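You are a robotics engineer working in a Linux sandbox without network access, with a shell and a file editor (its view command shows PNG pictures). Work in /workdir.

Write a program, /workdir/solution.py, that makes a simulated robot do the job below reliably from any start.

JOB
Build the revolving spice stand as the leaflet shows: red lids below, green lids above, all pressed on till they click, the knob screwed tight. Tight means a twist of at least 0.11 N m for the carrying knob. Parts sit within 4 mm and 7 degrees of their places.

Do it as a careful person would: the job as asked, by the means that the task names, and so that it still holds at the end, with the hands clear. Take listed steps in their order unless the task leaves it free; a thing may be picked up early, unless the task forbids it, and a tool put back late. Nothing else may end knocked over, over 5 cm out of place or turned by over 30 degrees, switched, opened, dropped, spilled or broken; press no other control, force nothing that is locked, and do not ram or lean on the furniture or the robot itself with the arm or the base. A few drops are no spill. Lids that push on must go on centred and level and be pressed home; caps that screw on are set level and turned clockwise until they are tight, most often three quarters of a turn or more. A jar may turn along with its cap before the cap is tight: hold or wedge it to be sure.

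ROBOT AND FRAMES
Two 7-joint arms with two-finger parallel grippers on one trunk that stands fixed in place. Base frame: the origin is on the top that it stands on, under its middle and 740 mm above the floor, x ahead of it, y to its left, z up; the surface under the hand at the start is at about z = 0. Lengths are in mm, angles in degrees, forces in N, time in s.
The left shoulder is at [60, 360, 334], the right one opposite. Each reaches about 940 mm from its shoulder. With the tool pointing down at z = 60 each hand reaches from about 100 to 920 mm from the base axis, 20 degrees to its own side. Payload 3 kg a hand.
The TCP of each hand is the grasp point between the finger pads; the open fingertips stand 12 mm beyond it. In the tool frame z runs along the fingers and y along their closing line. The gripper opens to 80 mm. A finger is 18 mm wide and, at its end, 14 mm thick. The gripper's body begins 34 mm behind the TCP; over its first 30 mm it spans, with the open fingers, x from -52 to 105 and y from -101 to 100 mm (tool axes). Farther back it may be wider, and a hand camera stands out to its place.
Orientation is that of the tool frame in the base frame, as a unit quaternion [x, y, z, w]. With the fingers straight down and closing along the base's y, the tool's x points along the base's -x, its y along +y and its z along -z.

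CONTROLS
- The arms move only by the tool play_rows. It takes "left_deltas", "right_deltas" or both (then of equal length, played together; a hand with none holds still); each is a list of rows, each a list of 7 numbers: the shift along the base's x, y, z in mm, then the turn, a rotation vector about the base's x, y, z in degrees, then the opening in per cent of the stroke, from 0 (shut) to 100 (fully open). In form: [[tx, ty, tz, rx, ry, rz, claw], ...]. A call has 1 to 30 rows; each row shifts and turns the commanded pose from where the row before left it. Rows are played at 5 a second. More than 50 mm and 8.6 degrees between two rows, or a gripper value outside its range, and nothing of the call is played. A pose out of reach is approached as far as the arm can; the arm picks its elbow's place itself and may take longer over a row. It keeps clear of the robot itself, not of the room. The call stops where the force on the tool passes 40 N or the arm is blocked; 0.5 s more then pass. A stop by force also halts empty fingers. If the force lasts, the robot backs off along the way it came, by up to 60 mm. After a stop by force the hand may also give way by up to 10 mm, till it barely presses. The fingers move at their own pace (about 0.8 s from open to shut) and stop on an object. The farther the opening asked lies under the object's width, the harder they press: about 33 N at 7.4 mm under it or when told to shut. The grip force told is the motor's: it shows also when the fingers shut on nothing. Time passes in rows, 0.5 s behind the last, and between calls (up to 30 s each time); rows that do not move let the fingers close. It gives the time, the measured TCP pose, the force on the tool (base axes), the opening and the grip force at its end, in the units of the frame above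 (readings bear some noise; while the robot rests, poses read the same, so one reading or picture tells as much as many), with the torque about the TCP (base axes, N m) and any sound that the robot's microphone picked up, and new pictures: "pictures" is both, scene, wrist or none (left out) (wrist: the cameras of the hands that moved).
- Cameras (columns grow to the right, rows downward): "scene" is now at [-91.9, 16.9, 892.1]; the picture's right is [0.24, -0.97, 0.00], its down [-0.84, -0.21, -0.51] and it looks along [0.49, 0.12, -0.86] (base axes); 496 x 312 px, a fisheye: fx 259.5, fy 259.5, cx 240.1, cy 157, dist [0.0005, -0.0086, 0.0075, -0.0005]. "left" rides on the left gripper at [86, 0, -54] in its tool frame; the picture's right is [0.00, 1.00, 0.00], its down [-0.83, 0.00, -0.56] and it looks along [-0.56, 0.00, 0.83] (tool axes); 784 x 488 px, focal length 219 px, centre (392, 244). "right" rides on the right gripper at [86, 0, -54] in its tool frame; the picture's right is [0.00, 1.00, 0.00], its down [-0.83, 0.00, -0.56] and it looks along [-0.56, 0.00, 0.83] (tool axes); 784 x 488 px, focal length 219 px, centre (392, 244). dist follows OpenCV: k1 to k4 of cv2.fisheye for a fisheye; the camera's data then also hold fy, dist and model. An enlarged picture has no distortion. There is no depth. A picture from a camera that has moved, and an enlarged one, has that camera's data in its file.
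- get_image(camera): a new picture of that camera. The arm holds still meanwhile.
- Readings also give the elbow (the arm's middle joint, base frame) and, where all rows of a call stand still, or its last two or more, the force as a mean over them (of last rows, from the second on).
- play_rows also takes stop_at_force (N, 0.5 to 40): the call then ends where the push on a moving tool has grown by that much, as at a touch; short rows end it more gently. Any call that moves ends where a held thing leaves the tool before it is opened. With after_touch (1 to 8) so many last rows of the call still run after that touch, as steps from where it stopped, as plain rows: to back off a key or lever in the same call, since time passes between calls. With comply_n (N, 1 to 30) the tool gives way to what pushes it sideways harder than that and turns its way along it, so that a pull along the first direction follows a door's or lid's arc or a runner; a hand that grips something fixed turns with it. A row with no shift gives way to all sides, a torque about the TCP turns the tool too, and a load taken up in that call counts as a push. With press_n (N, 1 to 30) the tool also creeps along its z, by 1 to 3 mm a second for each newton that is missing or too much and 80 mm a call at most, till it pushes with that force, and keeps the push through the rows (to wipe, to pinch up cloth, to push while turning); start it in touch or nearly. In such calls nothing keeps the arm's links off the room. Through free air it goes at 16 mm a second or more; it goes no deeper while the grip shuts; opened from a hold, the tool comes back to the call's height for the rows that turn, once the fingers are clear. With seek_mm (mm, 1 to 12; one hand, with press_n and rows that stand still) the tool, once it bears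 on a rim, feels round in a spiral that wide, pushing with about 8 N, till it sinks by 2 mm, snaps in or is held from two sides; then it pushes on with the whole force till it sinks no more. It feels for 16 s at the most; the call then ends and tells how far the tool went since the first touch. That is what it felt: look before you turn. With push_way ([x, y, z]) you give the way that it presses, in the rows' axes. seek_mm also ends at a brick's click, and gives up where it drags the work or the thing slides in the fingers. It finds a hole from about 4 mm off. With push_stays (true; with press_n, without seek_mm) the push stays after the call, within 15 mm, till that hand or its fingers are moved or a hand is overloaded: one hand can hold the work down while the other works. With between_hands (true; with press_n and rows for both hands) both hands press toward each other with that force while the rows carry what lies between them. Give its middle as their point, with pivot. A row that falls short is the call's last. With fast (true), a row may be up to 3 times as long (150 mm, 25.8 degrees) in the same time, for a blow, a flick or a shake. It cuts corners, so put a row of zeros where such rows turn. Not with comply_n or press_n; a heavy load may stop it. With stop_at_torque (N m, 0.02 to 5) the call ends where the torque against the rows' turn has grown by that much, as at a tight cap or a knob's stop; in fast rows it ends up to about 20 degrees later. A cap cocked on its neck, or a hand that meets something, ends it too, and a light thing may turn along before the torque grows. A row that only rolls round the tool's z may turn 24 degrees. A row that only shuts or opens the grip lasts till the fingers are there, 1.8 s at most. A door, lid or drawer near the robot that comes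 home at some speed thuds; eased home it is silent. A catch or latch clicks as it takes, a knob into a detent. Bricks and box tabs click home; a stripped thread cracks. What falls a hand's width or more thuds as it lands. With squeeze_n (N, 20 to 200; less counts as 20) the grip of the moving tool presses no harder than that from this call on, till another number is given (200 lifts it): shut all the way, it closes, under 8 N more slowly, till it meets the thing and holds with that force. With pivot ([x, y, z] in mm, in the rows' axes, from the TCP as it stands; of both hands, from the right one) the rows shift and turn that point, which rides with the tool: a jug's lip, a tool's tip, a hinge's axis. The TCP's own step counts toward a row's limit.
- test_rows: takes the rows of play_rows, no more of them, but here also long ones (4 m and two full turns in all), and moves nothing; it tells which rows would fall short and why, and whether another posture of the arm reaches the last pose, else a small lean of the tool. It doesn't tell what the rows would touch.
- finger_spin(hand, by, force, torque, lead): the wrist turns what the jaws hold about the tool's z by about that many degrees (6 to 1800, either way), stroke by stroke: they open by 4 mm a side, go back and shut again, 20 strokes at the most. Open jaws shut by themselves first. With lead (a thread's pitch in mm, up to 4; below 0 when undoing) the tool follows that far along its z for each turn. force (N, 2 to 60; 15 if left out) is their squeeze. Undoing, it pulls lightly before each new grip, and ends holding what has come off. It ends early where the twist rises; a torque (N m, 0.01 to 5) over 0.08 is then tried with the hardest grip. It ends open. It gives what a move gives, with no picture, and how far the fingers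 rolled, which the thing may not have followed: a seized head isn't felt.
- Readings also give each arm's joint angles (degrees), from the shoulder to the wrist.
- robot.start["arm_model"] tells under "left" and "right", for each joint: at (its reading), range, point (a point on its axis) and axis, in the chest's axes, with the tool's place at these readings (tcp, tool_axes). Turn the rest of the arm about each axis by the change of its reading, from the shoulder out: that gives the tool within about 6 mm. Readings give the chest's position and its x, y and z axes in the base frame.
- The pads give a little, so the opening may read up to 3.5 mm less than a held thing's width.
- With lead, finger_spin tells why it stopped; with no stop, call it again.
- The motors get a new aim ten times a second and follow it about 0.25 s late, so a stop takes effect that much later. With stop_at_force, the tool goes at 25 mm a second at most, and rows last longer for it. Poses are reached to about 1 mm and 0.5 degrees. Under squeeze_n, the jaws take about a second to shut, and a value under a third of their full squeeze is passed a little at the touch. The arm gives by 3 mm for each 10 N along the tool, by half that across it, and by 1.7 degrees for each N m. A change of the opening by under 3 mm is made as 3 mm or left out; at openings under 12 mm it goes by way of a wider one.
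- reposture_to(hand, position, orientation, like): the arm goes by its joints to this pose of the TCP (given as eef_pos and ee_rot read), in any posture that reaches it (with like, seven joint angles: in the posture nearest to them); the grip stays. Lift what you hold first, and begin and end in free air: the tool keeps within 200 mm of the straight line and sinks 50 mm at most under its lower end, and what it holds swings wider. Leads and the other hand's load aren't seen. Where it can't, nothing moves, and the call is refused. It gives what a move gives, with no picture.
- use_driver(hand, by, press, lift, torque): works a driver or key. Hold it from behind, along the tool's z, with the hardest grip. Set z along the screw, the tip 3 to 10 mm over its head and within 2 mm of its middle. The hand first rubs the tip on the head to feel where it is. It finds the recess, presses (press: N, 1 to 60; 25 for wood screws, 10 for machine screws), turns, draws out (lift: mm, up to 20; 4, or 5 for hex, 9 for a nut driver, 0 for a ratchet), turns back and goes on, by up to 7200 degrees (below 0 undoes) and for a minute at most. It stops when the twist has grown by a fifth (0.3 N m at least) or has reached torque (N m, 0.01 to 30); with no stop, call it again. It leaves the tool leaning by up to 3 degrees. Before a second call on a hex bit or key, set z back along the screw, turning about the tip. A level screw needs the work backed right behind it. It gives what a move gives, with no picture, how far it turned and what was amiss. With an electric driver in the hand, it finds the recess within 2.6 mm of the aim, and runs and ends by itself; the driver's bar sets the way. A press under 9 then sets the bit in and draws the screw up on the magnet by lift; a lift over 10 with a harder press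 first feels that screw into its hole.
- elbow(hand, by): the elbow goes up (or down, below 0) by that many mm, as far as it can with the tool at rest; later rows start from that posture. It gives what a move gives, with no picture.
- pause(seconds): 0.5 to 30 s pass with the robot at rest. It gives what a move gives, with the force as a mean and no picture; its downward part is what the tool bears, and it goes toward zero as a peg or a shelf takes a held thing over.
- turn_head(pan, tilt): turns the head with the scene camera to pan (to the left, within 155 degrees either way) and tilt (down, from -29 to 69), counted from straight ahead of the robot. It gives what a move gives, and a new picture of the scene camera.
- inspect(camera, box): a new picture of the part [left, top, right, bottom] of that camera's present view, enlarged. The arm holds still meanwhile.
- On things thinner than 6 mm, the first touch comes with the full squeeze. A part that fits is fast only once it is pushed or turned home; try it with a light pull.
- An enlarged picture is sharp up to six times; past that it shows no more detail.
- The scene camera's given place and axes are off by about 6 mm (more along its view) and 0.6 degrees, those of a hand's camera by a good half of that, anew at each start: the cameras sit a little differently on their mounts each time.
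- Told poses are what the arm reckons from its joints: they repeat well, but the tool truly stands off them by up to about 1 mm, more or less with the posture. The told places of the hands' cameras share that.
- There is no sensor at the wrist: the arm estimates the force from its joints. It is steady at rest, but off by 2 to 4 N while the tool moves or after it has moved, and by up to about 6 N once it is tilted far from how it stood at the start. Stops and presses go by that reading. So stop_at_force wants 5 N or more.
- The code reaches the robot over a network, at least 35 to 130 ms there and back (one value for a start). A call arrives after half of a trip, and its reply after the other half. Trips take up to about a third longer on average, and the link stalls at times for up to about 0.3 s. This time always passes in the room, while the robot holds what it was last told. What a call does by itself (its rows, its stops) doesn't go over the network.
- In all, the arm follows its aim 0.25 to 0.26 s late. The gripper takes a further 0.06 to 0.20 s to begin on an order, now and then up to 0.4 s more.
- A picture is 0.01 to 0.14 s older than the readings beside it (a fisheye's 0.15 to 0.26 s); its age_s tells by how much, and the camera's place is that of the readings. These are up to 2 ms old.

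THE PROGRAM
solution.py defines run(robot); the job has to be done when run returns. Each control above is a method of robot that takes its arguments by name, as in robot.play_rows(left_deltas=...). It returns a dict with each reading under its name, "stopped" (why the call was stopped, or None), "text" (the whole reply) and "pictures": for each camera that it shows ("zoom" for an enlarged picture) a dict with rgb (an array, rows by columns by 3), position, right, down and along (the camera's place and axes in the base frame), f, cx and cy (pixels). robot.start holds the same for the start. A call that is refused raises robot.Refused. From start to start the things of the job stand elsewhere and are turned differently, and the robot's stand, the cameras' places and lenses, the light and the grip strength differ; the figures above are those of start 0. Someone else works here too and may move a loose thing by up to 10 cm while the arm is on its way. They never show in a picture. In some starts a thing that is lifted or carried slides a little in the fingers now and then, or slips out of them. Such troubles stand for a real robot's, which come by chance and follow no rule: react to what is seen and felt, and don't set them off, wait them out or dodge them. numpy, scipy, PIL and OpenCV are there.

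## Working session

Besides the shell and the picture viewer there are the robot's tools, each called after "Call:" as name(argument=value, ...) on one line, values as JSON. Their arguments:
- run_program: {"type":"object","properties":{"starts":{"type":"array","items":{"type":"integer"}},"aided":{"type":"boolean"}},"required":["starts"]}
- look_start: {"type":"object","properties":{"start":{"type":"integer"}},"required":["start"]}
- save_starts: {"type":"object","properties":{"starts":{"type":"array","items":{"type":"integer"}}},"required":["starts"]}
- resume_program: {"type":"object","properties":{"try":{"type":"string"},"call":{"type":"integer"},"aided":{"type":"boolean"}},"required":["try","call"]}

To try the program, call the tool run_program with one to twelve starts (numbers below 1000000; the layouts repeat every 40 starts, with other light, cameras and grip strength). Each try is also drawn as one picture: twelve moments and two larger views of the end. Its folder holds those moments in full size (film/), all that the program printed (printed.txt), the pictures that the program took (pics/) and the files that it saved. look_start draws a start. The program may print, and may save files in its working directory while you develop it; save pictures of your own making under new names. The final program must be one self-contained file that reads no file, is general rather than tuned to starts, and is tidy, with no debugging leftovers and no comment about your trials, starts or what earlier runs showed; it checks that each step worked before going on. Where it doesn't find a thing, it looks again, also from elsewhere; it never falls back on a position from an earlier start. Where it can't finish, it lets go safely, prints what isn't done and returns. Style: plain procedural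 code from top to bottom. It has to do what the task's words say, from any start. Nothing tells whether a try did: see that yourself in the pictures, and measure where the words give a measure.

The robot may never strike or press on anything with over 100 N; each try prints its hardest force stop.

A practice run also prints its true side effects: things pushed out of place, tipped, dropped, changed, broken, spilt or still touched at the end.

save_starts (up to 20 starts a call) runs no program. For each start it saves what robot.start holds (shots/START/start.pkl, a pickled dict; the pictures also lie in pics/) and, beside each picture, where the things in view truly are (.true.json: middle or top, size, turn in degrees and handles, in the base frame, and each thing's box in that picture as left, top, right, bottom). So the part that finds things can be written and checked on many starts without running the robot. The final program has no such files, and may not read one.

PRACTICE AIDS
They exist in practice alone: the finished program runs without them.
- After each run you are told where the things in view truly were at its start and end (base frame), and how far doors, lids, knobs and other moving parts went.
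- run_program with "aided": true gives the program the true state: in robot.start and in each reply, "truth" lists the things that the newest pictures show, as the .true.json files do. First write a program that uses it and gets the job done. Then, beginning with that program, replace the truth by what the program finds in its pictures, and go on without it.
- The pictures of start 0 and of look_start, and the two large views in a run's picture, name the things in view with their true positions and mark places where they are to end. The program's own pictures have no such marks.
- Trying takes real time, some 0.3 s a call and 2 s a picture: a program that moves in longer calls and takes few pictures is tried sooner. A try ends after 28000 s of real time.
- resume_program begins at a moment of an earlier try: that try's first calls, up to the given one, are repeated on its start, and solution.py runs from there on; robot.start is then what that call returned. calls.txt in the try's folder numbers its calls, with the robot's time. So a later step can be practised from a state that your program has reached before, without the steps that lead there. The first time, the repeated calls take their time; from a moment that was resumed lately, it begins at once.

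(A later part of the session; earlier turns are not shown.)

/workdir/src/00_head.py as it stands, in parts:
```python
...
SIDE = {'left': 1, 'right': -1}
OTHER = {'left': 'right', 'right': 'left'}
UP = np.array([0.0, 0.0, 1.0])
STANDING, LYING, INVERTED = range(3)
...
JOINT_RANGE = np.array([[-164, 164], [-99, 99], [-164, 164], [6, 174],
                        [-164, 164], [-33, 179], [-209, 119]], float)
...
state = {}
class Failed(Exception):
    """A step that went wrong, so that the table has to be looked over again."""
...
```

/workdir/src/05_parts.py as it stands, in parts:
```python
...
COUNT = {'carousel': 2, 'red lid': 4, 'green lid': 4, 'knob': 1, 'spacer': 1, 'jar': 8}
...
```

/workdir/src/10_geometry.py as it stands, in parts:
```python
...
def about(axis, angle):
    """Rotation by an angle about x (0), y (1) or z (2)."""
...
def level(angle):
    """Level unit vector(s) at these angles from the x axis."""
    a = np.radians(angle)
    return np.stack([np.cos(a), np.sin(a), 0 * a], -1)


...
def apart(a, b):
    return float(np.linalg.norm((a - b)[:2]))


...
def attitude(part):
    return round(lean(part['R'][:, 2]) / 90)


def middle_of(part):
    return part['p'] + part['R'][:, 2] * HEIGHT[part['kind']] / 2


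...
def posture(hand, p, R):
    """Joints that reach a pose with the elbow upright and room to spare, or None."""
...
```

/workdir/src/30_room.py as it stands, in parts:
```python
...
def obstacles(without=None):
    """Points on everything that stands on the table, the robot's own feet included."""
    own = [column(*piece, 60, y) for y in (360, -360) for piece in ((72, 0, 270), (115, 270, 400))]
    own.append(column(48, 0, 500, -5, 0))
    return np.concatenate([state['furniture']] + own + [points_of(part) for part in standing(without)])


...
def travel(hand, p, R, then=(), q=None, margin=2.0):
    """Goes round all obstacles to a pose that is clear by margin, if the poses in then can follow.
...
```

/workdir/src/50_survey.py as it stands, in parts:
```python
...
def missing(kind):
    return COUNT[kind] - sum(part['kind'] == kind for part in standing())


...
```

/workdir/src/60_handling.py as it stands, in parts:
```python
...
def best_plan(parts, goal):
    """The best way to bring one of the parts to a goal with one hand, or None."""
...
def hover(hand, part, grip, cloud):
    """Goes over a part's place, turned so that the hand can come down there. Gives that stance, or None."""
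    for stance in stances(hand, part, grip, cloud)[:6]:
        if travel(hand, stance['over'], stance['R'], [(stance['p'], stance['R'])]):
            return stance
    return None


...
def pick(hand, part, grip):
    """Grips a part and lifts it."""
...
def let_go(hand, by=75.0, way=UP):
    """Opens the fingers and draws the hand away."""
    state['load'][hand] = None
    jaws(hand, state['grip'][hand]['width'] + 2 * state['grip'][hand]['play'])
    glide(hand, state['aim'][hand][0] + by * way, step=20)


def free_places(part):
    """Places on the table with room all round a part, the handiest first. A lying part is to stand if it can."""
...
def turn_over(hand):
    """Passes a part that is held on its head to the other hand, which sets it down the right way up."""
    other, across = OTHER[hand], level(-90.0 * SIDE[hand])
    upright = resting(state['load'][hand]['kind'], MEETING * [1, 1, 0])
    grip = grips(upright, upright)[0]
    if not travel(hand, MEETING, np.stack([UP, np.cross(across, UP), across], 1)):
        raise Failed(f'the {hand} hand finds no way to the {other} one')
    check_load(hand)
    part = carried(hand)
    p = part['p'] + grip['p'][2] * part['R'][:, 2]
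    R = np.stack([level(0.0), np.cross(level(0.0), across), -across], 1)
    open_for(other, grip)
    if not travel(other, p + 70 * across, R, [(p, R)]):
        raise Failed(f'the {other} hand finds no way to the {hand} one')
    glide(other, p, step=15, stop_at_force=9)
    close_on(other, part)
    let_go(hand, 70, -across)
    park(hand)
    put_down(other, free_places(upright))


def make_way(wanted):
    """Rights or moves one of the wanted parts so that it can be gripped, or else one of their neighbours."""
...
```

```bash
cd /workdir && cat src/70_steps.py src/80_begin.py; cat build.sh; cat dev/none.py dev/drop.py dev/c2.py
```

```text
# -------------------------------------------------------- building the stand

ORDER = (('carousel', 0), ('jar', 0), ('red lid', 0), ('spacer', 0),
         ('carousel', 1), ('jar', 1), ('green lid', 1), ('knob', 1))
TWIST, PITCH = 0.17, 1.25


def place_of(kind, tier, cup=None):
    """Where a part belongs on the stand as that stands now."""
    R = about(2, state['yaw'][tier])
    p = state['axis'] + (SEAT[kind] + TIER * tier) * UP + (0 if cup is None else R @ CUPS[cup])
    return {'kind': kind, 'tier': tier, 'cup': cup, 'p': p, 'R': R}


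def renewed(place):
    return place_of(place['kind'], place['tier'], place['cup'])


def open_places():
    """The places that are still empty, step by step of the leaflet."""
    filled = {(part['kind'], part['tier'], part['cup']) for part in state['built']}
    steps = [[place_of(kind, tier, cup) for cup in ([None] if kind in THREADED else range(4))
              if (kind, tier, cup) not in filled] for kind, tier in ORDER]
    return [places for places in steps if places]


def sight_stand(hand):
    """Fits the stand anew by its highest carousel, or by its foot."""
    part = [part for part in state['built'] if part['kind'] in ('foot', 'carousel')][-1]
    bare = part['kind'] == 'foot'
    for search in (10, 30):
        guesses = swung(part, [0] if bare else range(-42, 45, 3))
        seen = inspect_part(hand, part, ON_TABLE if bare else ON_STAND, search, guesses)
        if seen['match'] > 0.5:
            break
    if seen['match'] < 0.35:
        raise Failed('the stand is not where it was')
    state['axis'] = seen['p'] * [1, 1, 0]
    if not bare:
        state['yaw'][part['tier']:] = bearing(seen['R'][:, 0])
    state['built'] = [renewed(part) for part in state['built']]


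def sight_rod(hand):
    """Brings the camera over the stand, clear of the held part, and gives the rod's axis."""
    p, R = state['aim'][hand]
    load = state['load'][hand]
    clear = max(72, load['p'][0] + RADIUS[load['kind']] + 25)
    travel(hand, p + (state['axis'] - p - R @ [clear, 0, MOUNT[2]]) * [1, 1, 0] + 10 * UP, R)
    sight_stand(hand)
    rod = inspect_part(hand, {'kind': 'rod', 'p': state['axis'], 'R': np.eye(3)}, (3, 3, 0.3, 0.001, 0.001, 0.001), 3)
    axis = rod['p'] * [1, 1, 0] if rod['match'] > 0.6 else state['axis']
    if not travel(hand, p, R):
        raise Failed(f'the {hand} hand finds no way back to the rod')
    return axis


def height_of(hand):
    return carried(hand)['p'][2]


def thread(hand):
    """Brings the bore of the held part over the end of the rod."""
    for _ in range(3):
        axis = sight_rod(hand)
        check_grip(hand)
        inward = (pose(hand)[0] - carried(hand)['p']) * [1, 1, 0] / CUP_CIRCLE
        line_up(hand, axis + 0.5 * inward + (ROD_TOP + 4) * UP, unit(UP - 0.008 * inward))
        lower(hand, 13, 8)
        check_load(hand)
        if height_of(hand) < ROD_TOP - 3 and apart(carried(hand)['p'], axis) < 4:
            return
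        rise(hand, 40, 20)
    raise Failed(f"the {carried(hand)['kind']} does not go onto the rod")


def slide_on(hand, goal):
    """Lowers a carousel or the spacer down the rod, as far as the rod's end lets the hand go."""
    thread(hand)
    way = height_of(hand) - goal['p'][2] + 1
    if apart(pose(hand)[0], goal['p']) < 20:
        way = min(way, pose(hand)[0][2] - ROD_TOP + 29)
    lower(hand, way, 9)
    if goal['kind'] == 'carousel':
        state['yaw'][goal['tier']:] = bearing(carried(hand)['R'][:, 0])
    let_go(hand, goal['p'][2] + clear_height(goal) - height_of(hand))


def seat_jar(hand, goal):
    for _ in range(3):
        sight_stand(hand)
        check_grip(hand)
        seat = renewed(goal)['p']
        line_up(hand, seat + 84 * UP)
        lower(hand, 86, 6)
        if height_of(hand) < seat[2] + 4:
            return let_go(hand, 85)
        rise(hand, seat[2] + 85 - height_of(hand), 20)
    raise Failed('the jar does not go into its cup')


def press(hand, seat):
    """Presses a lid down in rising steps while it is near its seat. Tells whether it snapped."""
    for force in (6, 12, 20, 27, 33):
        lower(hand, height_of(hand) - seat + 14, force)
        if 'snap' in state['now']['text']:
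            return True
        if height_of(hand) > seat + 5:
            break
    return False


def press_lid(hand, goal):
    for _ in range(3):
        sight_stand(hand)
        jar = place_of('jar', goal['tier'], goal['cup'])
        seen = inspect_part(hand, jar, ON_STAND, 4)
        jar = seen if seen['match'] > 0.35 else jar
        check_grip(hand)
        line_up(hand, jar['p'] + 73 * jar['R'][:, 2], jar['R'][:, 2])
        if press(hand, goal['p'][2]):
            return let_go(hand, 60)
        rise(hand, goal['p'][2] + 60 - height_of(hand), 20)
    raise Failed(f"the {goal['kind']} did not click")


def tighten(hand):
    """Spins the knob between the fingers until it twice stops them with its twist."""
    state['load'][hand] = None
    stops = 0
    for by in (1800, 360, 360, 360, 180, 180):
        reply = call('finger_spin', hand=hand, by=90 if stops else by, force=15, torque=TWIST, lead=PITCH)
        state['aim'][hand] = pose(hand)
        stops = stops + 1 if 'twist' in (reply['stopped'] or '') else 0
        if stops > 1 and reply['fingers rolled'] < 20:
            return let_go(hand, 60)
    raise Failed('the knob does not get tight')


def screw_on(hand, goal):
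    thread(hand)
    tighten(hand)


def find_at(hand, goal, search=4):
    """Fits the part that belongs in a place."""
    guesses = swung(goal, range(-42, 45, 3)) if goal['kind'] == 'carousel' else None
    if goal['kind'] == 'knob':
        guesses = [(goal['p'] + height * UP, goal['R']) for height in range(0, 10, 3)]
    return inspect_part(hand, goal, UNBOUND, search, guesses)


def sits(seen, goal):
    miss = seen['p'] - goal['p']
    return seen['match'] > 0.4 and np.linalg.norm(miss) < 3.8 and abs(miss[2]) < 2 and lean(seen['R'][:, 2]) < 5


def confirm(hand, goal):
    """Counts a part as built if the camera sees it in its place."""
    if not sits(find_at(hand, renewed(goal)), renewed(goal)):
        sight_stand(hand)
        if not sits(find_at(hand, renewed(goal)), renewed(goal)):
            raise Failed(f"the {goal['kind']} is not seen in its place")
    state['built'].append(renewed(goal))
    state['pending'] = None


def mount(hand, goal):
    """Brings the held part to its place and fixes it there."""
    kind = goal['kind']
    if not hover(hand, goal, state['grip'][hand], obstacles()):
        return put_down(hand, free_places(carried(hand)))
    state['pending'] = goal
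    {'carousel': slide_on, 'spacer': slide_on, 'jar': seat_jar, 'knob': screw_on}.get(kind, press_lid)(hand, goal)
    confirm(hand, goal)


def add_part(places):
    """Fills one of the places, or makes way for that."""
    kind = places[0]['kind']
    parts = [part for part in state['loose'] if part['kind'] == kind]
    if not parts:
        raise Failed(f'no {kind} is to be seen')
    for goal in places:
        plan = best_plan([part for part in parts if attitude(part) == STANDING], goal)
        if plan:
            pick(plan['hand'], plan['part'], plan['grip'])
            return mount(plan['hand'], goal)
    make_way(parts)


def review(goal):
    """Looks whether a part has been left at the place where a trouble arose, and finishes it."""
    kind, grip = goal['kind'], grips(goal, goal)[0]
    for hand in sorted(SIDE, key=lambda hand: apart(shoulder(hand), goal['p']), reverse=state['surveys'] % 2 == 1):
        park(OTHER[hand])
        open_for(hand, grip)
        stance = hover(hand, goal, grip, obstacles())
        if stance:
            break
    else:
        raise Failed(f'the place of the {kind} is out of reach')
    sight_stand(hand)
    goal = renewed(goal)
    seen = find_at(hand, goal, 10)
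    if seen['match'] < 0.45:
        state['pending'] = None
    elif kind == 'knob' or kind.endswith('lid'):
        glide(hand, seen['p'] + (grip['p'][2] + 40) * UP)
        lower(hand, 40, 9)
        if kind == 'knob':
            tighten(hand)
        else:
            close_on(hand, seen)
            press(hand, goal['p'][2])
            let_go(hand, 60)
        confirm(hand, goal)
    elif sits(seen, goal):
        confirm(hand, goal)
    else:
        pick(hand, {'kind': kind, 'p': seen['p'], 'R': np.eye(3)}, grip)
        mount(hand, goal)


# --------------------------------------------------------------- the whole

def begin(robot):
    state.update({
        'robot': robot, 'now': dict(robot.start), 'loose': [], 'built': [], 'pending': None, 'no way': [],
        'axis': np.zeros(3), 'yaw': np.zeros(2), 'furniture': np.zeros((0, 3)), 'walls': (900, -700, 800),
        'surveys': 0, 'calibrated': [], 'camera fix': {hand: np.zeros(6) for hand in SIDE},
        'focal': {hand: robot.start['pictures'][hand]['f'] for hand in SIDE},
        'gap': dict.fromkeys(SIDE, STROKE), 'grip': dict.fromkeys(SIDE), 'load': dict.fromkeys(SIDE)})
    state['aim'] = {hand: pose(hand) for hand in SIDE}


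def free_hands():
    """Sets down what the hands hold and draws them up."""
    for hand in sorted(SIDE, key=lambda hand: bool(state['load'][hand])):
        if state['load'][hand]:
            park(OTHER[hand])
            rise(hand, max(0, 100 - pose(hand)[0][2]), 20, may_stop=True)
            put_down(hand, free_places(carried(hand)))
        elif state['grip'][hand] and pose(hand)[0][2] < 300:
            let_go(hand)
        state['grip'][hand] = None


def build():
    """Looks the table over and goes on with the stand until it is whole."""
    free_hands()
    shots = survey()
    if len(state['calibrated']) < 2:
        take_stock(shots, ['carousel'])
    for hand in reversed(SIDE):
        if hand not in state['calibrated']:
            calibrate(hand)
    take_stock(shots, COUNT)
    if state['pending']:
        review(renewed(state['pending']))
    for _ in range(60):
        if not open_places():
            return
        try:
            add_part(open_places()[0])
        except Blocked as trouble:
            print(f'Planning anew: {trouble}.')
    raise Failed('the work does not get on')


def run(robot):
    begin(robot)
    setbacks = []
    while setbacks.count(len(state['built'])) < 8:
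        try:
            build()
            break
        except (Failed, robot.Refused) as trouble:
            print(f'Looking again: {trouble}.')
            setbacks.append(len(state['built']))
    try:
        free_hands()
        for hand in sorted(SIDE, key=lambda hand: pose(hand)[0][2]):
            park(hand)
    except (Failed, robot.Refused) as trouble:
        print(f'The hands are not clear: {trouble}.')
    missing = [place['kind'] for places in open_places() for place in places]
    print('Not done: ' + ', '.join(missing) + '.' if missing else 'The stand is built and its knob is tight.')
#!/bin/bash
# build.sh [experiment.py [state.pkl]]
cd /workdir
if [ -z "$1" ]; then cat src/*.py > solution.py; exit; fi
cat src/*.py dev/dbg.py > solution.py
if [ -n "$2" ]; then python3 -c "
import sys,base64,zlib
print('BLOB=%r'%base64.b64encode(zlib.compress(open('$2','rb').read())))" >> solution.py; fi
cat $1 >> solution.py
python3 -c "import ast;ast.parse(open('solution.py').read())"

# ---- development only: drops loads on purpose to practise recovery
P_DROP=0.3; FAR=450
_d={'left':None,'rng':None}
_pick2=pick
def pick(hand,part,grip):
    if _d['rng'] is None: _d['rng']=np.random.default_rng(int(abs(part['p'][0])*1000))
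    _d['left']=_d['rng'].uniform(70,FAR) if _d['rng'].random()<P_DROP else None
    return _pick2(hand,part,grip)
_play=play
def play(hand,poses,may_stop=False,**o):
    if state['load'][hand] and _d['left'] is not None and not o:
        p=state['aim'][hand][0]
        for i,(q,R) in enumerate(poses):
            _d['left']-=np.linalg.norm(q-p); p=q
            if _d['left']<0:
                _d['left']=None; k=max(0,i-4)
                if k: _play(hand,poses[:k])
                rows,end=rows_for(hand,poses[k:i+1])
                for r in rows[-2:]: r[6]=min(100,(state['grip'][hand]['width']+12)/0.8)
                call('play_rows',**{hand+'_deltas':rows}); state['aim'][hand]=pose(hand)
                kind=state['load'][hand]['kind']; state['load'][hand]=None
                raise Failed('the %s hand lost its load on purpose: %s at %s'%(hand,kind,pose(hand)[0].round()))
    return _play(hand,poses,may_stop,**o)
import sys; sys.path.insert(0,'/workdir/dev')
from S import *
loadstate('030_start2/s*[0-9].pkl'); 
for hand in SIDE:
    other,across=OTHER[hand],level(-90.0*SIDE[hand])
    print(hand,posture(hand,MEETING,np.stack([UP,np.cross(across,UP),across],1)))
    for sx in (0.,180.):
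        R=np.stack([level(sx),np.cross(level(sx),across),-across],1); print('  ',np.linalg.det(R).round(),[posture(other,MEETING+d*across,R) for d in (10,80)])
# reach for lying jars on an empty table
state['loose']=[]; state['built']=[]; state['no way']=[]; state['furniture']=np.zeros((0,3)); state['walls']=(800,-750,800); state['axis']=np.array([380.,-200,0])
for x in range(680,100,-80):
    row=''
    for y in range(0,641,80):
        if np.hypot(x-60,y-360)<130 or np.hypot(x,y)<110: row+='   -  '; continue
        ok=''
        for yaw in range(15,360,72):
            part=resting('jar',np.array([x,y,0.]),LYING,yaw); state['loose']=[part]
            c=obstacles(part); ok+='#' if any(stances(h,part,g,c) for g in grips(part,{}) for h in SIDE) else '.'
        row+=ok+' '
    print('%4d'%x,row)
```

```bash
cd /workdir && cat dev/S.py && cat > dev/c3.py <<'EOF'
import sys; sys.path.insert(0,'/workdir/dev')
from S import *
def spare(q): return -99 if q is None else min(np.minimum(q-JOINT_RANGE[:,0],JOINT_RANGE[:,1]-q).min(),110-abs(q[4]))
res=[]
for x in range(250,651,50):
  for z in range(250,551,75):
    for roll in range(0,360,30):
      for sg in (90,-90):
        worst=99; qs=[]
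        for hand in SIDE:
            other,across=OTHER[hand],level(-90.0*SIDE[hand]); M=np.array([x,0,z],float)
            R=np.stack([UP,np.cross(across,UP),across],1)@about(2,roll*SIDE[hand])
            R2=R@about(2,sg*SIDE[hand])@about(0,180)
            q=[posture(hand,M,R),posture(hand,M-70*across,R),posture(other,M+10*across,R2),posture(other,M+80*across,R2)]
            worst=min(worst,*map(spare,q)); qs.append(q)
        res.append((worst,x,z,roll,sg,qs))
res.sort(key=lambda r:-r[0])
for r in res[:14]: print(round(r[0]),r[1:5],[None if q is None else q.round().astype(int).tolist() for q in (r[5][0][0],r[5][0][2],r[5][1][0],r[5][1][2])])
EOF
python3 dev/c3.py
```

```text
"""offline access to src"""
import glob,pickle,sys,types
sys.path.insert(0,'/workdir/dev')
exec(''.join(open(f).read() for f in sorted(glob.glob('/workdir/src/*.py'))))
from u import sheet
from PIL import Image
np.set_printoptions(linewidth=220,suppress=True,precision=2)
def unpic(p):
    rgb=cv2.imdecode(p['rgb'],1); return {**p,'rgb':rgb,'log':np.log(rgb.astype(np.float32)+8)}
def rundir(run): return run if run.startswith('/') else '/workdir/runs/'+run
def loadfit(run,i):
    pic,part,freedom,search,turns,frame=pickle.load(open(rundir(run)+'/fit_%03d.pkl'%i,'rb'))[:6]
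    return unpic(pic),part,freedom,search,turns,frame
def overlay(pic,px,text=''):
    im=pic['rgb'].astype(float); im=np.clip(im*130/im.mean(),0,255).astype(np.uint8).copy()
    for u,v in px:
        if abs(u)<3000 and abs(v)<3000: cv2.circle(im,(int(u*16),int(v*16)),14,(255,0,255),-1,cv2.LINE_AA,4)
    im=im[::-1,::-1].copy(); cv2.putText(im,text,(5,25),0,.8,(255,255,0),2); return im
def old(p): return {'rgb':p['rgb'],'position':p['eye'],'right':p['axes'][:,0],'down':p['axes'][:,1],'along':p['axes'][:,2],'f':p['f'],'cx':p['middle'][0]+.5,'cy':p['middle'][1]+.5}
def loadstate(path):
    keep,n=pickle.load(open(glob.glob('/workdir/runs/'+path)[0],'rb')); state.clear(); state.update(keep); state['now']=keep.get('_now',{})
def set_hand(hand,q):
    p,R=forward(hand,q)[:2]; state['aim'][hand]=(p,R)
    state['now'].update({hand+'_eef_pos':p,hand+'_ee_rot':Rotation.from_matrix(R).as_quat(),hand+'_joint angles':q,hand+'_opening':45})
14 (650, 550, 150, 90) [[17, 11, 0, 98, 96, 74, -80], [16, 10, 0, 99, 95, 75, -170], [17, 11, 0, 98, 96, 74, -80], [16, 10, 0, 99, 95, 75, -170]]
14 (650, 550, 150, -90) [[17, 11, 0, 98, 96, 74, -80], [16, 10, 0, 99, 95, 75, 10], [17, 11, 0, 98, 96, 74, -80], [16, 10, 0, 99, 95, 75, 10]]
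14 (650, 550, 210, -90) [[17, 11, 0, 98, 96, 74, -140], [16, 10, 0, 99, 95, 75, -50], [17, 11, 0, 98, 96, 74, -140], [16, 10, 0, 99, 95, 75, -50]]
14 (650, 550, 0, 90) [[17, 11, 0, 98, 96, 74, 70], [16, 10, 0, 99, 95, 75, -20], [17, 11, 0, 98, 96, 74, 70], [16, 10, 0, 99, 95, 75, -20]]
14 (650, 550, 30, 90) [[17, 11, 0, 98, 96, 74, 40], [16, 10, 0, 99, 95, 75, -50], [17, 11, 0, 98, 96, 74, 40], [16, 10, 0, 99, 95, 75, -50]]
14 (650, 550, 60, 90) [[17, 11, 0, 98, 96, 74, 10], [16, 10, 0, 99, 95, 75, -80], [17, 11, 0, 98, 96, 74, 10], [16, 10, 0, 99, 95, 75, -80]]
14 (650, 550, 60, -90) [[17, 11, 0, 98, 96, 74, 10], [16, 10, 0, 99, 95, 75, 100], [17, 11, 0, 98, 96, 74, 10], [16, 10, 0, 99, 95, 75, 100]]
14 (650, 550, 90, 90) [[17, 11, 0, 98, 96, 74, -20], [16, 10, 0, 99, 95, 75, -110], [17, 11, 0, 98, 96, 74, -20], [16, 10, 0, 99, 95, 75, -110]]
14 (650, 550, 90, -90) [[17, 11, 0, 98, 96, 74, -20], [16, 10, 0, 99, 95, 75, 70], [17, 11, 0, 98, 96, 74, -20], [16, 10, 0, 99, 95, 75, 70]]
14 (650, 550, 120, 90) [[17, 11, 0, 98, 96, 74, -50], [16, 10, 0, 99, 95, 75, -140], [17, 11, 0, 98, 96, 74, -50], [16, 10, 0, 99, 95, 75, -140]]
14 (650, 550, 120, -90) [[17, 11, 0, 98, 96, 74, -50], [16, 10, 0, 99, 95, 75, 40], [17, 11, 0, 98, 96, 74, -50], [16, 10, 0, 99, 95, 75, 40]]
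14 (650, 550, 180, -90) [[17, 11, 0, 98, 96, 74, -110], [16, 10, 0, 99, 95, 75, -20], [17, 11, 0, 98, 96, 74, -110], [16, 10, 0, 99, 95, 75, -20]]
14 (650, 550, 240, 90) [[17, 11, 0, 98, 96, 74, -170], [16, 10, 0, 99, 95, 75, 100], [17, 11, 0, 98, 96, 74, -170], [16, 10, 0, 99, 95, 75, 100]]
14 (650, 550, 240, -90) [[17, 11, 0, 98, 96, 74, -170], [16, 10, 0, 99, 95, 75, -80], [17, 11, 0, 98, 96, 74, -170], [16, 10, 0, 99, 95, 75, -80]]
```

```bash
cd /workdir && cat > dev/c3.py <<'EOF'
import sys; sys.path.insert(0,'/workdir/dev')
from S import *
for x in (400,450,500,550):
  for z in (350,400,450,500):
        hand='left'
        other,across=OTHER[hand],level(-90.0*SIDE[hand]); M=np.array([x,0,z],float)
        R=np.stack([UP,np.cross(across,UP),across],1)
        R2=np.stack([level(180.),np.cross(level(180.),across),-across],1)
        q=[posture(hand,M,R),posture(hand,M-70*across,R),posture(other,M+10*across,R2),posture(other,M+80*across,R2)]
        print(x,z,[None if a is None else a.round().astype(int).tolist() for a in q])
EOF
python3 dev/c3.py
```

```text
400 350 [None, [16, -17, 0, 157, 103, 80, 39], None, [14, -17, 0, 158, 101, 81, -51]]
400 400 [None, [17, -24, 0, 156, 101, 78, 47], [27, -19, 0, 151, 109, 70, -46], [15, -24, 0, 156, 100, 79, -43]]
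400 450 [[29, -24, 0, 148, 108, 66, 51], [17, -29, 0, 154, 100, 76, 54], [28, -25, 0, 149, 107, 67, -38], [15, -30, 0, 154, 99, 77, -35]]
400 500 [[30, -27, 0, 145, 105, 64, 59], [18, -33, 0, 150, 98, 74, 62], [28, -28, 0, 146, 104, 65, -31], [16, -34, 0, 151, 97, 76, -28]]
450 350 [[24, -5, 0, 144, 109, 74, 38], [14, -9, 0, 148, 101, 81, 39], [23, -5, 0, 145, 108, 75, -52], [12, -9, 0, 149, 100, 82, -51]]
450 400 [[25, -11, 0, 143, 107, 72, 45], [14, -15, 0, 147, 100, 80, 46], [24, -11, 0, 144, 106, 73, -45], [13, -15, 0, 148, 99, 81, -43]]
450 450 [[26, -16, 0, 141, 105, 69, 52], [15, -20, 0, 145, 99, 78, 53], [24, -16, 0, 142, 105, 71, -38], [13, -20, 0, 146, 98, 80, -36]]
450 500 [[26, -19, 0, 138, 103, 68, 58], [15, -24, 0, 143, 97, 77, 60], [24, -20, 0, 139, 102, 69, -31], [13, -24, 0, 143, 96, 79, -29]]
500 350 [[22, 2, 0, 136, 106, 76, 40], [12, -1, 0, 140, 99, 82, 41], [20, 2, 0, 136, 106, 76, -50], [11, -1, 0, 140, 98, 83, -49]]
500 400 [[22, -3, 0, 135, 105, 74, 46], [12, -7, 0, 139, 98, 81, 47], [21, -4, 0, 135, 104, 75, -44], [11, -7, 0, 139, 97, 82, -43]]
500 450 [[22, -8, 0, 133, 103, 72, 53], [13, -11, 0, 137, 97, 80, 54], [21, -8, 0, 134, 103, 73, -37], [11, -12, 0, 138, 97, 81, -36]]
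500 500 [[23, -11, 0, 130, 101, 70, 59], [13, -15, 0, 134, 96, 79, 60], [21, -12, 0, 131, 101, 71, -31], [11, -15, 0, 135, 96, 80, -30]]
550 350 [[20, 9, 0, 127, 104, 77, 42], [11, 6, 0, 131, 98, 83, 43], [18, 8, 0, 128, 104, 77, -48], [10, 6, 0, 131, 97, 83, -47]]
550 400 [[20, 4, 0, 126, 103, 75, 48], [11, 1, 0, 130, 97, 82, 48], [19, 4, 0, 127, 102, 76, -42], [10, 1, 0, 130, 97, 83, -42]]
550 450 [[20, 0, 0, 124, 102, 74, 54], [11, -3, 0, 128, 97, 81, 54], [19, -1, 0, 125, 101, 75, -36], [10, -3, 0, 128, 96, 82, -36]]
550 500 [[20, -3, 0, 122, 100, 72, 60], [11, -7, 0, 126, 95, 80, 61], [19, -4, 0, 122, 99, 73, -30], [10, -7, 0, 126, 95, 81, -29]]
```

```bash
cd /workdir && sed -i 's/^MEETING = .*/MEETING = np.array([500.0, 0.0, 400.0])/; s/R = np.stack(\[level(0.0), np.cross(level(0.0), across), -across\], 1)/R = np.stack([level(180.0), np.cross(level(180.0), across), -across], 1)/' src/60_handling.py && cat dev/dbg.py && cat dev/res.sh dev/t.sh && cat > dev/e_flip.py <<'EOF'

# ---- development only: upsets a few parts, then lets the program right them
_add=add_part; _st={'done':False}
def add_part(places):
    if not _st['done']:
        _st['done']=True
        for kind in ('red lid','jar','spacer'):
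            parts=[p for p in state['loose'] if p['kind']==kind]
            part=min(parts,key=lambda p:apart(p['p'],np.array([400,0,0])))
            places=free_places(part)
            plan=best_plan([part],places[0]); hand=plan['hand']
            pick(hand,part,plan['grip'])
            if kind=='red lid':
                l=state['load'][hand]; state['load'][hand]={**l,'p':2*middle_of(l)-l['p'],'R':l['R']@about(0,180)}
                turn_over(hand)
            else:
                hover(hand,places[0],plan['grip'],obstacles())
                p,R=state['aim'][hand]
                for s in (1,-1):
                    R2=R@about(1,s*45)
                    if posture(hand,p,R2) is not None and travel(hand,p,R2): break
                let_go(hand)
        raise Failed('upset on purpose')
    odd=[p for p in state['loose'] if attitude(p)!=STANDING and p['kind']!='knob']
    print('ODD',[(p['kind'],attitude(p),middle_of(p).round().tolist()) for p in odd], 'missing',{k:missing(k) for k in COUNT if missing(k)})
    if not odd:
        _st['n']=_st.get('n',0)+1
        if _st['n']>1: raise SystemError('finished')
        raise Failed('check again')
    make_way(odd[:1])
EOF
./build.sh dev/e_flip.py
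```

```text
# ---- development only
import pickle as _pk, time as _tm, os as _os
np.set_printoptions(linewidth=220,suppress=True,precision=2)
_n={'call':0,'fit':0}
def log(*a):
    with open('trace.txt','a') as f: print('[%d t=%.0f]'%(_n['call'],state['now'].get('t',0) if 'now' in state else 0),*a,file=f)
_call=call
def call(control,**k):
    _n['call']+=1
    try: r=_call(control,**k)
    except Exception as e:
        log('REFUSED',control,e); raise
    extra=[l for l in r['text'].split('\n') if not l.startswith(('left_','right_','chest','head','t:','every row','left joints','right joints')) and 'times; it has' not in l and l.strip()]
    opts={a:b for a,b in k.items() if not a.endswith('deltas') and a not in('like','orientation','position','box','camera','hand')}
    h=k.get('hand') or ('left' if 'left_deltas' in k else 'right')
    if control not in('inspect','get_image') and (extra or opts or r.get('stopped')):
        log(control,h,opts,'p',r.get(h+'_eef_pos'),'F',r.get(h+'_ft_force'),'T',r.get(h+'_ft_torque'),'open',r.get(h+'_opening'),'|',' / '.join(extra)[:420])
    return r
_fit=fit
def fit(picture,part,freedom,search,turns=None,frame=np.eye(3)):
    s=_fit(picture,part,freedom,search,turns,frame); _n['fit']+=1
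    im=np.clip((np.exp(picture['log'])-8),0,255); im=np.clip(im*(130/im.mean()),0,255).astype(np.uint8)[...,::-1].copy()
    for u,v in outline(picture,part['kind'],s['p'],s['R'])[1][::2]:
        if abs(u)<3000 and abs(v)<3000: cv2.circle(im,(int(u*16),int(v*16)),16,(255,0,255),-1,cv2.LINE_AA,4)
    im=im[::-1,::-1].copy(); cv2.putText(im,'%d %s %.2f'%(_n['fit'],part['kind'],s['match']),(5,25),0,.8,(0,255,255),2)
    cv2.imwrite('fit_%03d.jpg'%_n['fit'],im,[1,85])
    _pk.dump(({**picture,'log':None,'rgb':cv2.imencode('.png',np.rint(np.exp(picture['log'])-8).astype(np.uint8))[1]},{k:v for k,v in part.items() if k in('kind','p','R')},freedom,search,turns,frame),open('fit_%03d.pkl'%_n['fit'],'wb'))
    log('fit',_n['fit'],part['kind'],'match %.2f'%s['match'],'p',s['p'],'moved',(s['p']-part['p'])@frame,'turn',turn_of(s['R']@part['R'].T)@frame)
    return s
_read=read_table
def read_table(pictures,*a):
    _pk.dump(([{**p,'log':None,'rgb':cv2.imencode('.png',np.rint(np.exp(p['log'])-8).astype(np.uint8))[1]} for p in pictures],[{k:v for k,v in b.items() if k in('kind','p','R')} for b in state['built']]),open('survey_%d.pkl'%state['surveys'],'wb'))
    return _read(pictures,*a)
_stock=take_stock
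def take_stock(shots,kinds):
    state['quiet']=True
    _stock(shots,kinds); state['quiet']=len(kinds)<2
    log('survey',len(shots),'walls',np.array(state['walls']),'axis',state['axis'][:2],'n',len(state['loose'])+len(state['built']),'; '.join('%s %d %d%s %.2f'%(p['kind'][:3],*p['p'][:2],' LI'[attitude(p)].strip(),p['match']) for p in state['loose'] if attitude(p) or p['match']<.7))
def save_state(name):
    keep={k:v for k,v in state.items() if k not in('robot','now','views')}
    keep['_now']={k:v for k,v in state['now'].items() if k.startswith(('left_','right_'))}
    for p in keep['loose']+keep['built']+[l for l in keep['load'].values() if l]: p.pop('picture',None)
    _pk.dump((keep,_n),open(name+'.pkl','wb')); log('SAVED',name)
def load_state(robot,blob):
    import base64,zlib
    keep,n=_pk.loads(zlib.decompress(base64.b64decode(blob))); keep.pop('_now',0); state.update(keep,robot=robot,now=dict(robot.start)); _n.update(n)
def _failed(self,*a):
    Exception.__init__(self,*a); log('FAILED',*a); save_state('failed_%d'%_n['call'])
Failed.__init__=_failed
_pick=pick
def pick(hand,part,grip):
    log('PICK',part['kind'],hand,part['p'],'tilt',grip['tilt'],'cpu %.0f'%_tm.process_time()); return _pick(hand,part,grip)
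_lower=lower
def lower(hand,by,*a):
    r=_lower(hand,by,*a); c=carried(hand)
    if c: log('LOWER',c['kind'],'by %.0f'%by,a,'rel',c['p']-state['axis'],r,'lag %.1f'%(pose(hand)[0][2]-state['aim'][hand][0][2]))
    return r
_said=set()
_call2=call
def call(control,**k):
    r=_call2(control,**k)
    for t in r.get('truth') or []:
        if state.get('quiet',True) or not any(w in t['name'] for w in('jar','spacer','foot','knob')): continue
        c=np.array(t['centre']); mine=state['loose']+state['built']+[x for x in map(carried,SIDE) if x]+([renewed(state['pending'])] if state['pending'] else [])
        d=min(np.linalg.norm(m['p']+m['R'][:,2]*(81 if m['kind']=='foot' else HEIGHT[m['kind']]/2)-c) for m in mine)
        key=(t['name'],*np.round(c/10))
        if (d>12 or (t.get('tilt',0)>10 and 'knob' not in t['name'] and c[2]<40)) and key not in _said:
            _said.add(key); log('TRUTH unmatched',t['name'],c,'tilt',t.get('tilt'),'d %.0f'%d,'hands',pose('left')[0].round(),pose('right')[0].round())
    return r
_confirm=confirm
def confirm(hand,goal):
    _confirm(hand,goal); log('BUILT',goal['kind'],goal['tier'],goal['cup']); save_state('s%d'%_n['call'])
#!/bin/bash
# res.sh [extra.py] run/state.pkl ... : solution that goes on from whichever saved state fits the resumed moment
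cd /workdir
X=dev/none.py; if [[ $1 == *.py ]]; then X=$1; shift; fi
cat src/*.py dev/dbg.py > solution.py
python3 - "$@" >> solution.py <<'P'
import sys,base64,zlib,pickle
b=[]
for a in sys.argv[1:]:
    raw=open('/workdir/runs/'+a,'rb').read(); now=pickle.loads(raw)[0]['_now']
    b.append((list(now['left_eef_pos'])+list(now['right_eef_pos']),base64.b64encode(zlib.compress(raw))))
print('BLOBS=%r'%b)
print('''
def begin(robot):
    here=np.array(list(robot.start['left_eef_pos'])+list(robot.start['right_eef_pos']))
    d,blob=min((np.linalg.norm(here-p),blob) for p,blob in BLOBS)
    if d<8: load_state(robot,blob); state['quiet']=True
    else: print('NO STATE FITS',d)
''')
P
cat $X >> solution.py
python3 -c "import ast;ast.parse(open('solution.py').read())"
#!/bin/bash
# t.sh run pattern
d=/workdir/runs/$1
grep -E "${2:-.}" $d/trace.txt | sed -E 's/ +/ /g; s/\[ /[/g; s/ \]/]/g; s/ moved/ mv/; s/the force on the tool changed.*got/TOUCH/; s/play_rows //; s/ match//' | cut -c1-${W:-150}
```

Call:
run_program(starts=[6,7], aided=true)

```text
start 6: the program ran to its end; ended at 1528 s after 1222 calls; force stops 0; side effects: none; picture: runs/034_start6/film.png
truly, at the start (base frame, mm): spice stand foot middle [409.0, -221.0, 81.0], turned -98.0 degrees; jar carousel middle [477.0, 94.0, 15.0], turned -94.0 degrees; spice jar middle [217.0, 284.0, 34.0], turned -163.0 degrees; spice jar middle [519.0, 388.0, 34.0], turned -18.0 degrees; spice jar middle [328.0, 130.0, 34.0], turned 40.0 degrees; spice jar middle [493.0, -79.0, 34.0], turned -11.0 degrees; jar carousel middle [666.0, -238.0, 15.0], turned -81.0 degrees; spice jar middle [419.0, -347.0, 34.0], turned 70.0 degrees; spice jar middle [317.0, -387.0, 34.0], turned -5.0 degrees; spice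 jar middle [315.0, -580.0, 34.0], turned 62.0 degrees; spice jar middle [414.0, -543.0, 34.0], turned 163.0 degrees; spacer tube middle [252.0, -334.0, 35.0], turned -118.0 degrees; jar lid middle [307.0, 36.0, 9.0], turned -4.0 degrees; jar lid middle [146.0, -43.0, 9.0], turned -164.0 degrees; jar lid middle [412.0, 368.0, 9.0], turned -54.0 degrees; jar lid middle [269.0, -228.0, 9.0], turned 136.0 degrees
truly, at the end (base frame, mm): spice stand foot middle [409.0, -221.0, 81.0], turned -98.0 degrees; jar carousel middle [477.0, 94.0, 15.0], turned -94.0 degrees; spice jar middle [320.0, 268.0, 34.0], turned -133.0 degrees; spice jar middle [519.0, 388.0, 34.0], turned -18.0 degrees; spice jar middle [326.0, 130.0, 34.0], turned 40.0 degrees; spice jar middle [494.0, -144.0, 34.0], turned -15.0 degrees; jar carousel middle [666.0, -238.0, 15.0], turned -81.0 degrees; spice jar middle [419.0, -347.0, 34.0], turned 70.0 degrees; spice jar middle [317.0, -387.0, 34.0], turned -5.0 degrees; spice jar middle [315.0, -580.0, 34.0], turned 62.0 degrees; spice jar middle [414.0, -543.0, 34.0], turned 163.0 degrees; spacer tube middle [123.0, 268.0, 11.0], turned 150.0 degrees; jar lid middle [293.0, 4.0, 9.0], turned 160.0 degrees; jar lid middle [146.0, -43.0, 9.0], turned -164.0 degrees; jar lid middle [412.0, 368.0, 9.0], turned -54.0 degrees; jar lid middle [269.0, -228.0, 9.0], turned 136.0 degrees
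Looking again: upset on purpose.
ODD [('red lid', 2, [296.0, -1.0, 9.0]), ('jar', 1, [225.0, 128.0, 22.0]), ('spacer', 1, [121.0, 267.0, 12.0])] missing {}
ODD [('jar', 1, [225.0, 128.0, 22.0]), ('spacer', 1, [121.0, 267.0, 12.0])] missing {}
ODD [('spacer', 1, [121.0, 267.0, 12.0])] missing {}
ODD [('spacer', 1, [121.0, 267.0, 12.0])] missing {}
ODD [('spacer', 1, [121.0, 267.0, 12.0])] missing {}
Looking again: no spacer is in reach.
ODD [('spacer', 1, [121.0, 267.0, 12.0])] missing {}
Looking again: no spacer is in reach.
ODD [('spacer', 1, [121.0, 267.0, 12.0])] missing {}
Looking again: no spacer is in reach.
ODD [('spacer', 1, [122.0, 267.0, 12.0])] missing {}
Looking again: no spacer is in reach.
ODD [('spacer', 1, [627.0, -26.0, 12.0])] missing {}
Looking again: the jar has moved.
ODD [('spacer', 1, [121.0, 267.0, 12.0])] missing {}
Looking again: no spacer is in reach.
ODD [('spacer', 1, [121.0, 267.0, 12.0])] missing {}
Looking again: no spacer is in reach.
Not done: carousel, jar, jar, jar, jar, red lid, red lid, red lid, red lid, spacer, carousel, jar, jar, jar, jar, green lid, green lid, green lid, green lid, knob.

start 7: the program ran to its end; ended at 793 s after 632 calls; force stops 0; side effects: none; picture: runs/034_start7/film.png
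truly, at the start (base frame, mm): spice stand foot middle [397.0, 173.0, 81.0], turned -103.0 degrees; jar carousel middle [485.0, 360.0, 15.0], turned -90.0 degrees; spice jar middle [373.0, 534.0, 34.0], turned -59.0 degrees; spice jar middle [310.0, 636.0, 34.0], turned -63.0 degrees; spice jar middle [529.0, 647.0, 34.0], turned 74.0 degrees; jar carousel middle [520.0, -41.0, 15.0], turned -100.0 degrees; spice jar middle [69.0, 94.0, 34.0], turned -168.0 degrees; spice jar middle [158.0, -93.0, 34.0], turned 79.0 degrees; spice jar middle [551.0, 97.0, 34.0], turned -14.0 degrees; spice jar middle [499.0, -224.0, 34.0], turned -131.0 degrees; spacer tube middle [541.0, 188.0, 35.0], turned 65.0 degrees; jar lid middle [264.0, 189.0, 9.0], turned -43.0 degrees; jar lid middle [240.0, -51.0, 9.0], turned 25.0 degrees; jar lid middle [487.0, 530.0, 9.0], turned 26.0 degrees; jar lid middle [364.0, -32.0, 9.0], turned -13.0 degrees; jar lid middle [407.0, -316.0, 9.0], turned -118.0 degrees
truly, at the end (base frame, mm): spice stand foot middle [397.0, 173.0, 81.0], turned -103.0 degrees; jar carousel middle [485.0, 360.0, 15.0], turned -90.0 degrees; spice jar middle [373.0, 534.0, 34.0], turned -59.0 degrees; spice jar middle [188.0, 460.0, 34.0], turned -167.0 degrees; spice jar middle [310.0, 636.0, 34.0], turned -63.0 degrees; spice jar middle [529.0, 647.0, 34.0], turned 74.0 degrees; jar carousel middle [520.0, -41.0, 15.0], turned -100.0 degrees; spice jar middle [69.0, 94.0, 34.0], turned -168.0 degrees; spice jar middle [158.0, -93.0, 34.0], turned 79.0 degrees; spice jar middle [305.0, -168.0, 22.0], turned 168.0 degrees; spice jar middle [499.0, -224.0, 34.0], turned -131.0 degrees; spacer tube middle [226.0, -339.0, 11.0], turned 153.0 degrees; jar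 lid middle [264.0, 189.0, 9.0], turned -43.0 degrees; jar lid middle [240.0, -51.0, 9.0], turned 25.0 degrees; jar lid middle [487.0, 530.0, 9.0], turned 26.0 degrees; jar lid middle [342.0, 3.0, 9.0], turned 167.0 degrees
Looking again: upset on purpose.
Looking again: the right hand stopped short: stopped in row 12 (right hand): the arm was blocked (forearm on something outside); the commanded pose is now the measured one.
Looking again: the right hand stopped short: stopped in row 12 (right hand): the arm was blocked; the commanded pose is now the measured one.
Looking again: the right hand stopped short: stopped in row 12 (right hand): the arm was blocked; the commanded pose is now the measured one.
Looking again: the right hand stopped short: stopped in row 4 (right hand): the arm was blocked (forearm on something outside); the commanded pose is now the measured one.
Looking again: the right hand stopped short: stopped in row 3 (right hand): the arm was blocked (forearm on something outside); the commanded pose is now the measured one.
Looking again: the right hand stopped short: stopped in row 3 (right hand): the arm was blocked (forearm on something outside); the commanded pose is now the measured one.
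ODD [('red lid', 2, [343.0, -1.0, 9.0]), ('spacer', 1, [227.0, -338.0, 12.0]), ('jar', 1, [306.0, -167.0, 23.0])] missing {'green lid': 1}
ODD [('spacer', 1, [227.0, -338.0, 12.0]), ('jar', 1, [306.0, -167.0, 23.0])] missing {'green lid': 1}
Looking again: no spacer is in reach.
Not done: carousel, jar, jar, jar, jar, red lid, red lid, red lid, red lid, spacer, carousel, jar, jar, jar, jar, green lid, green lid, green lid, green lid, knob.
```

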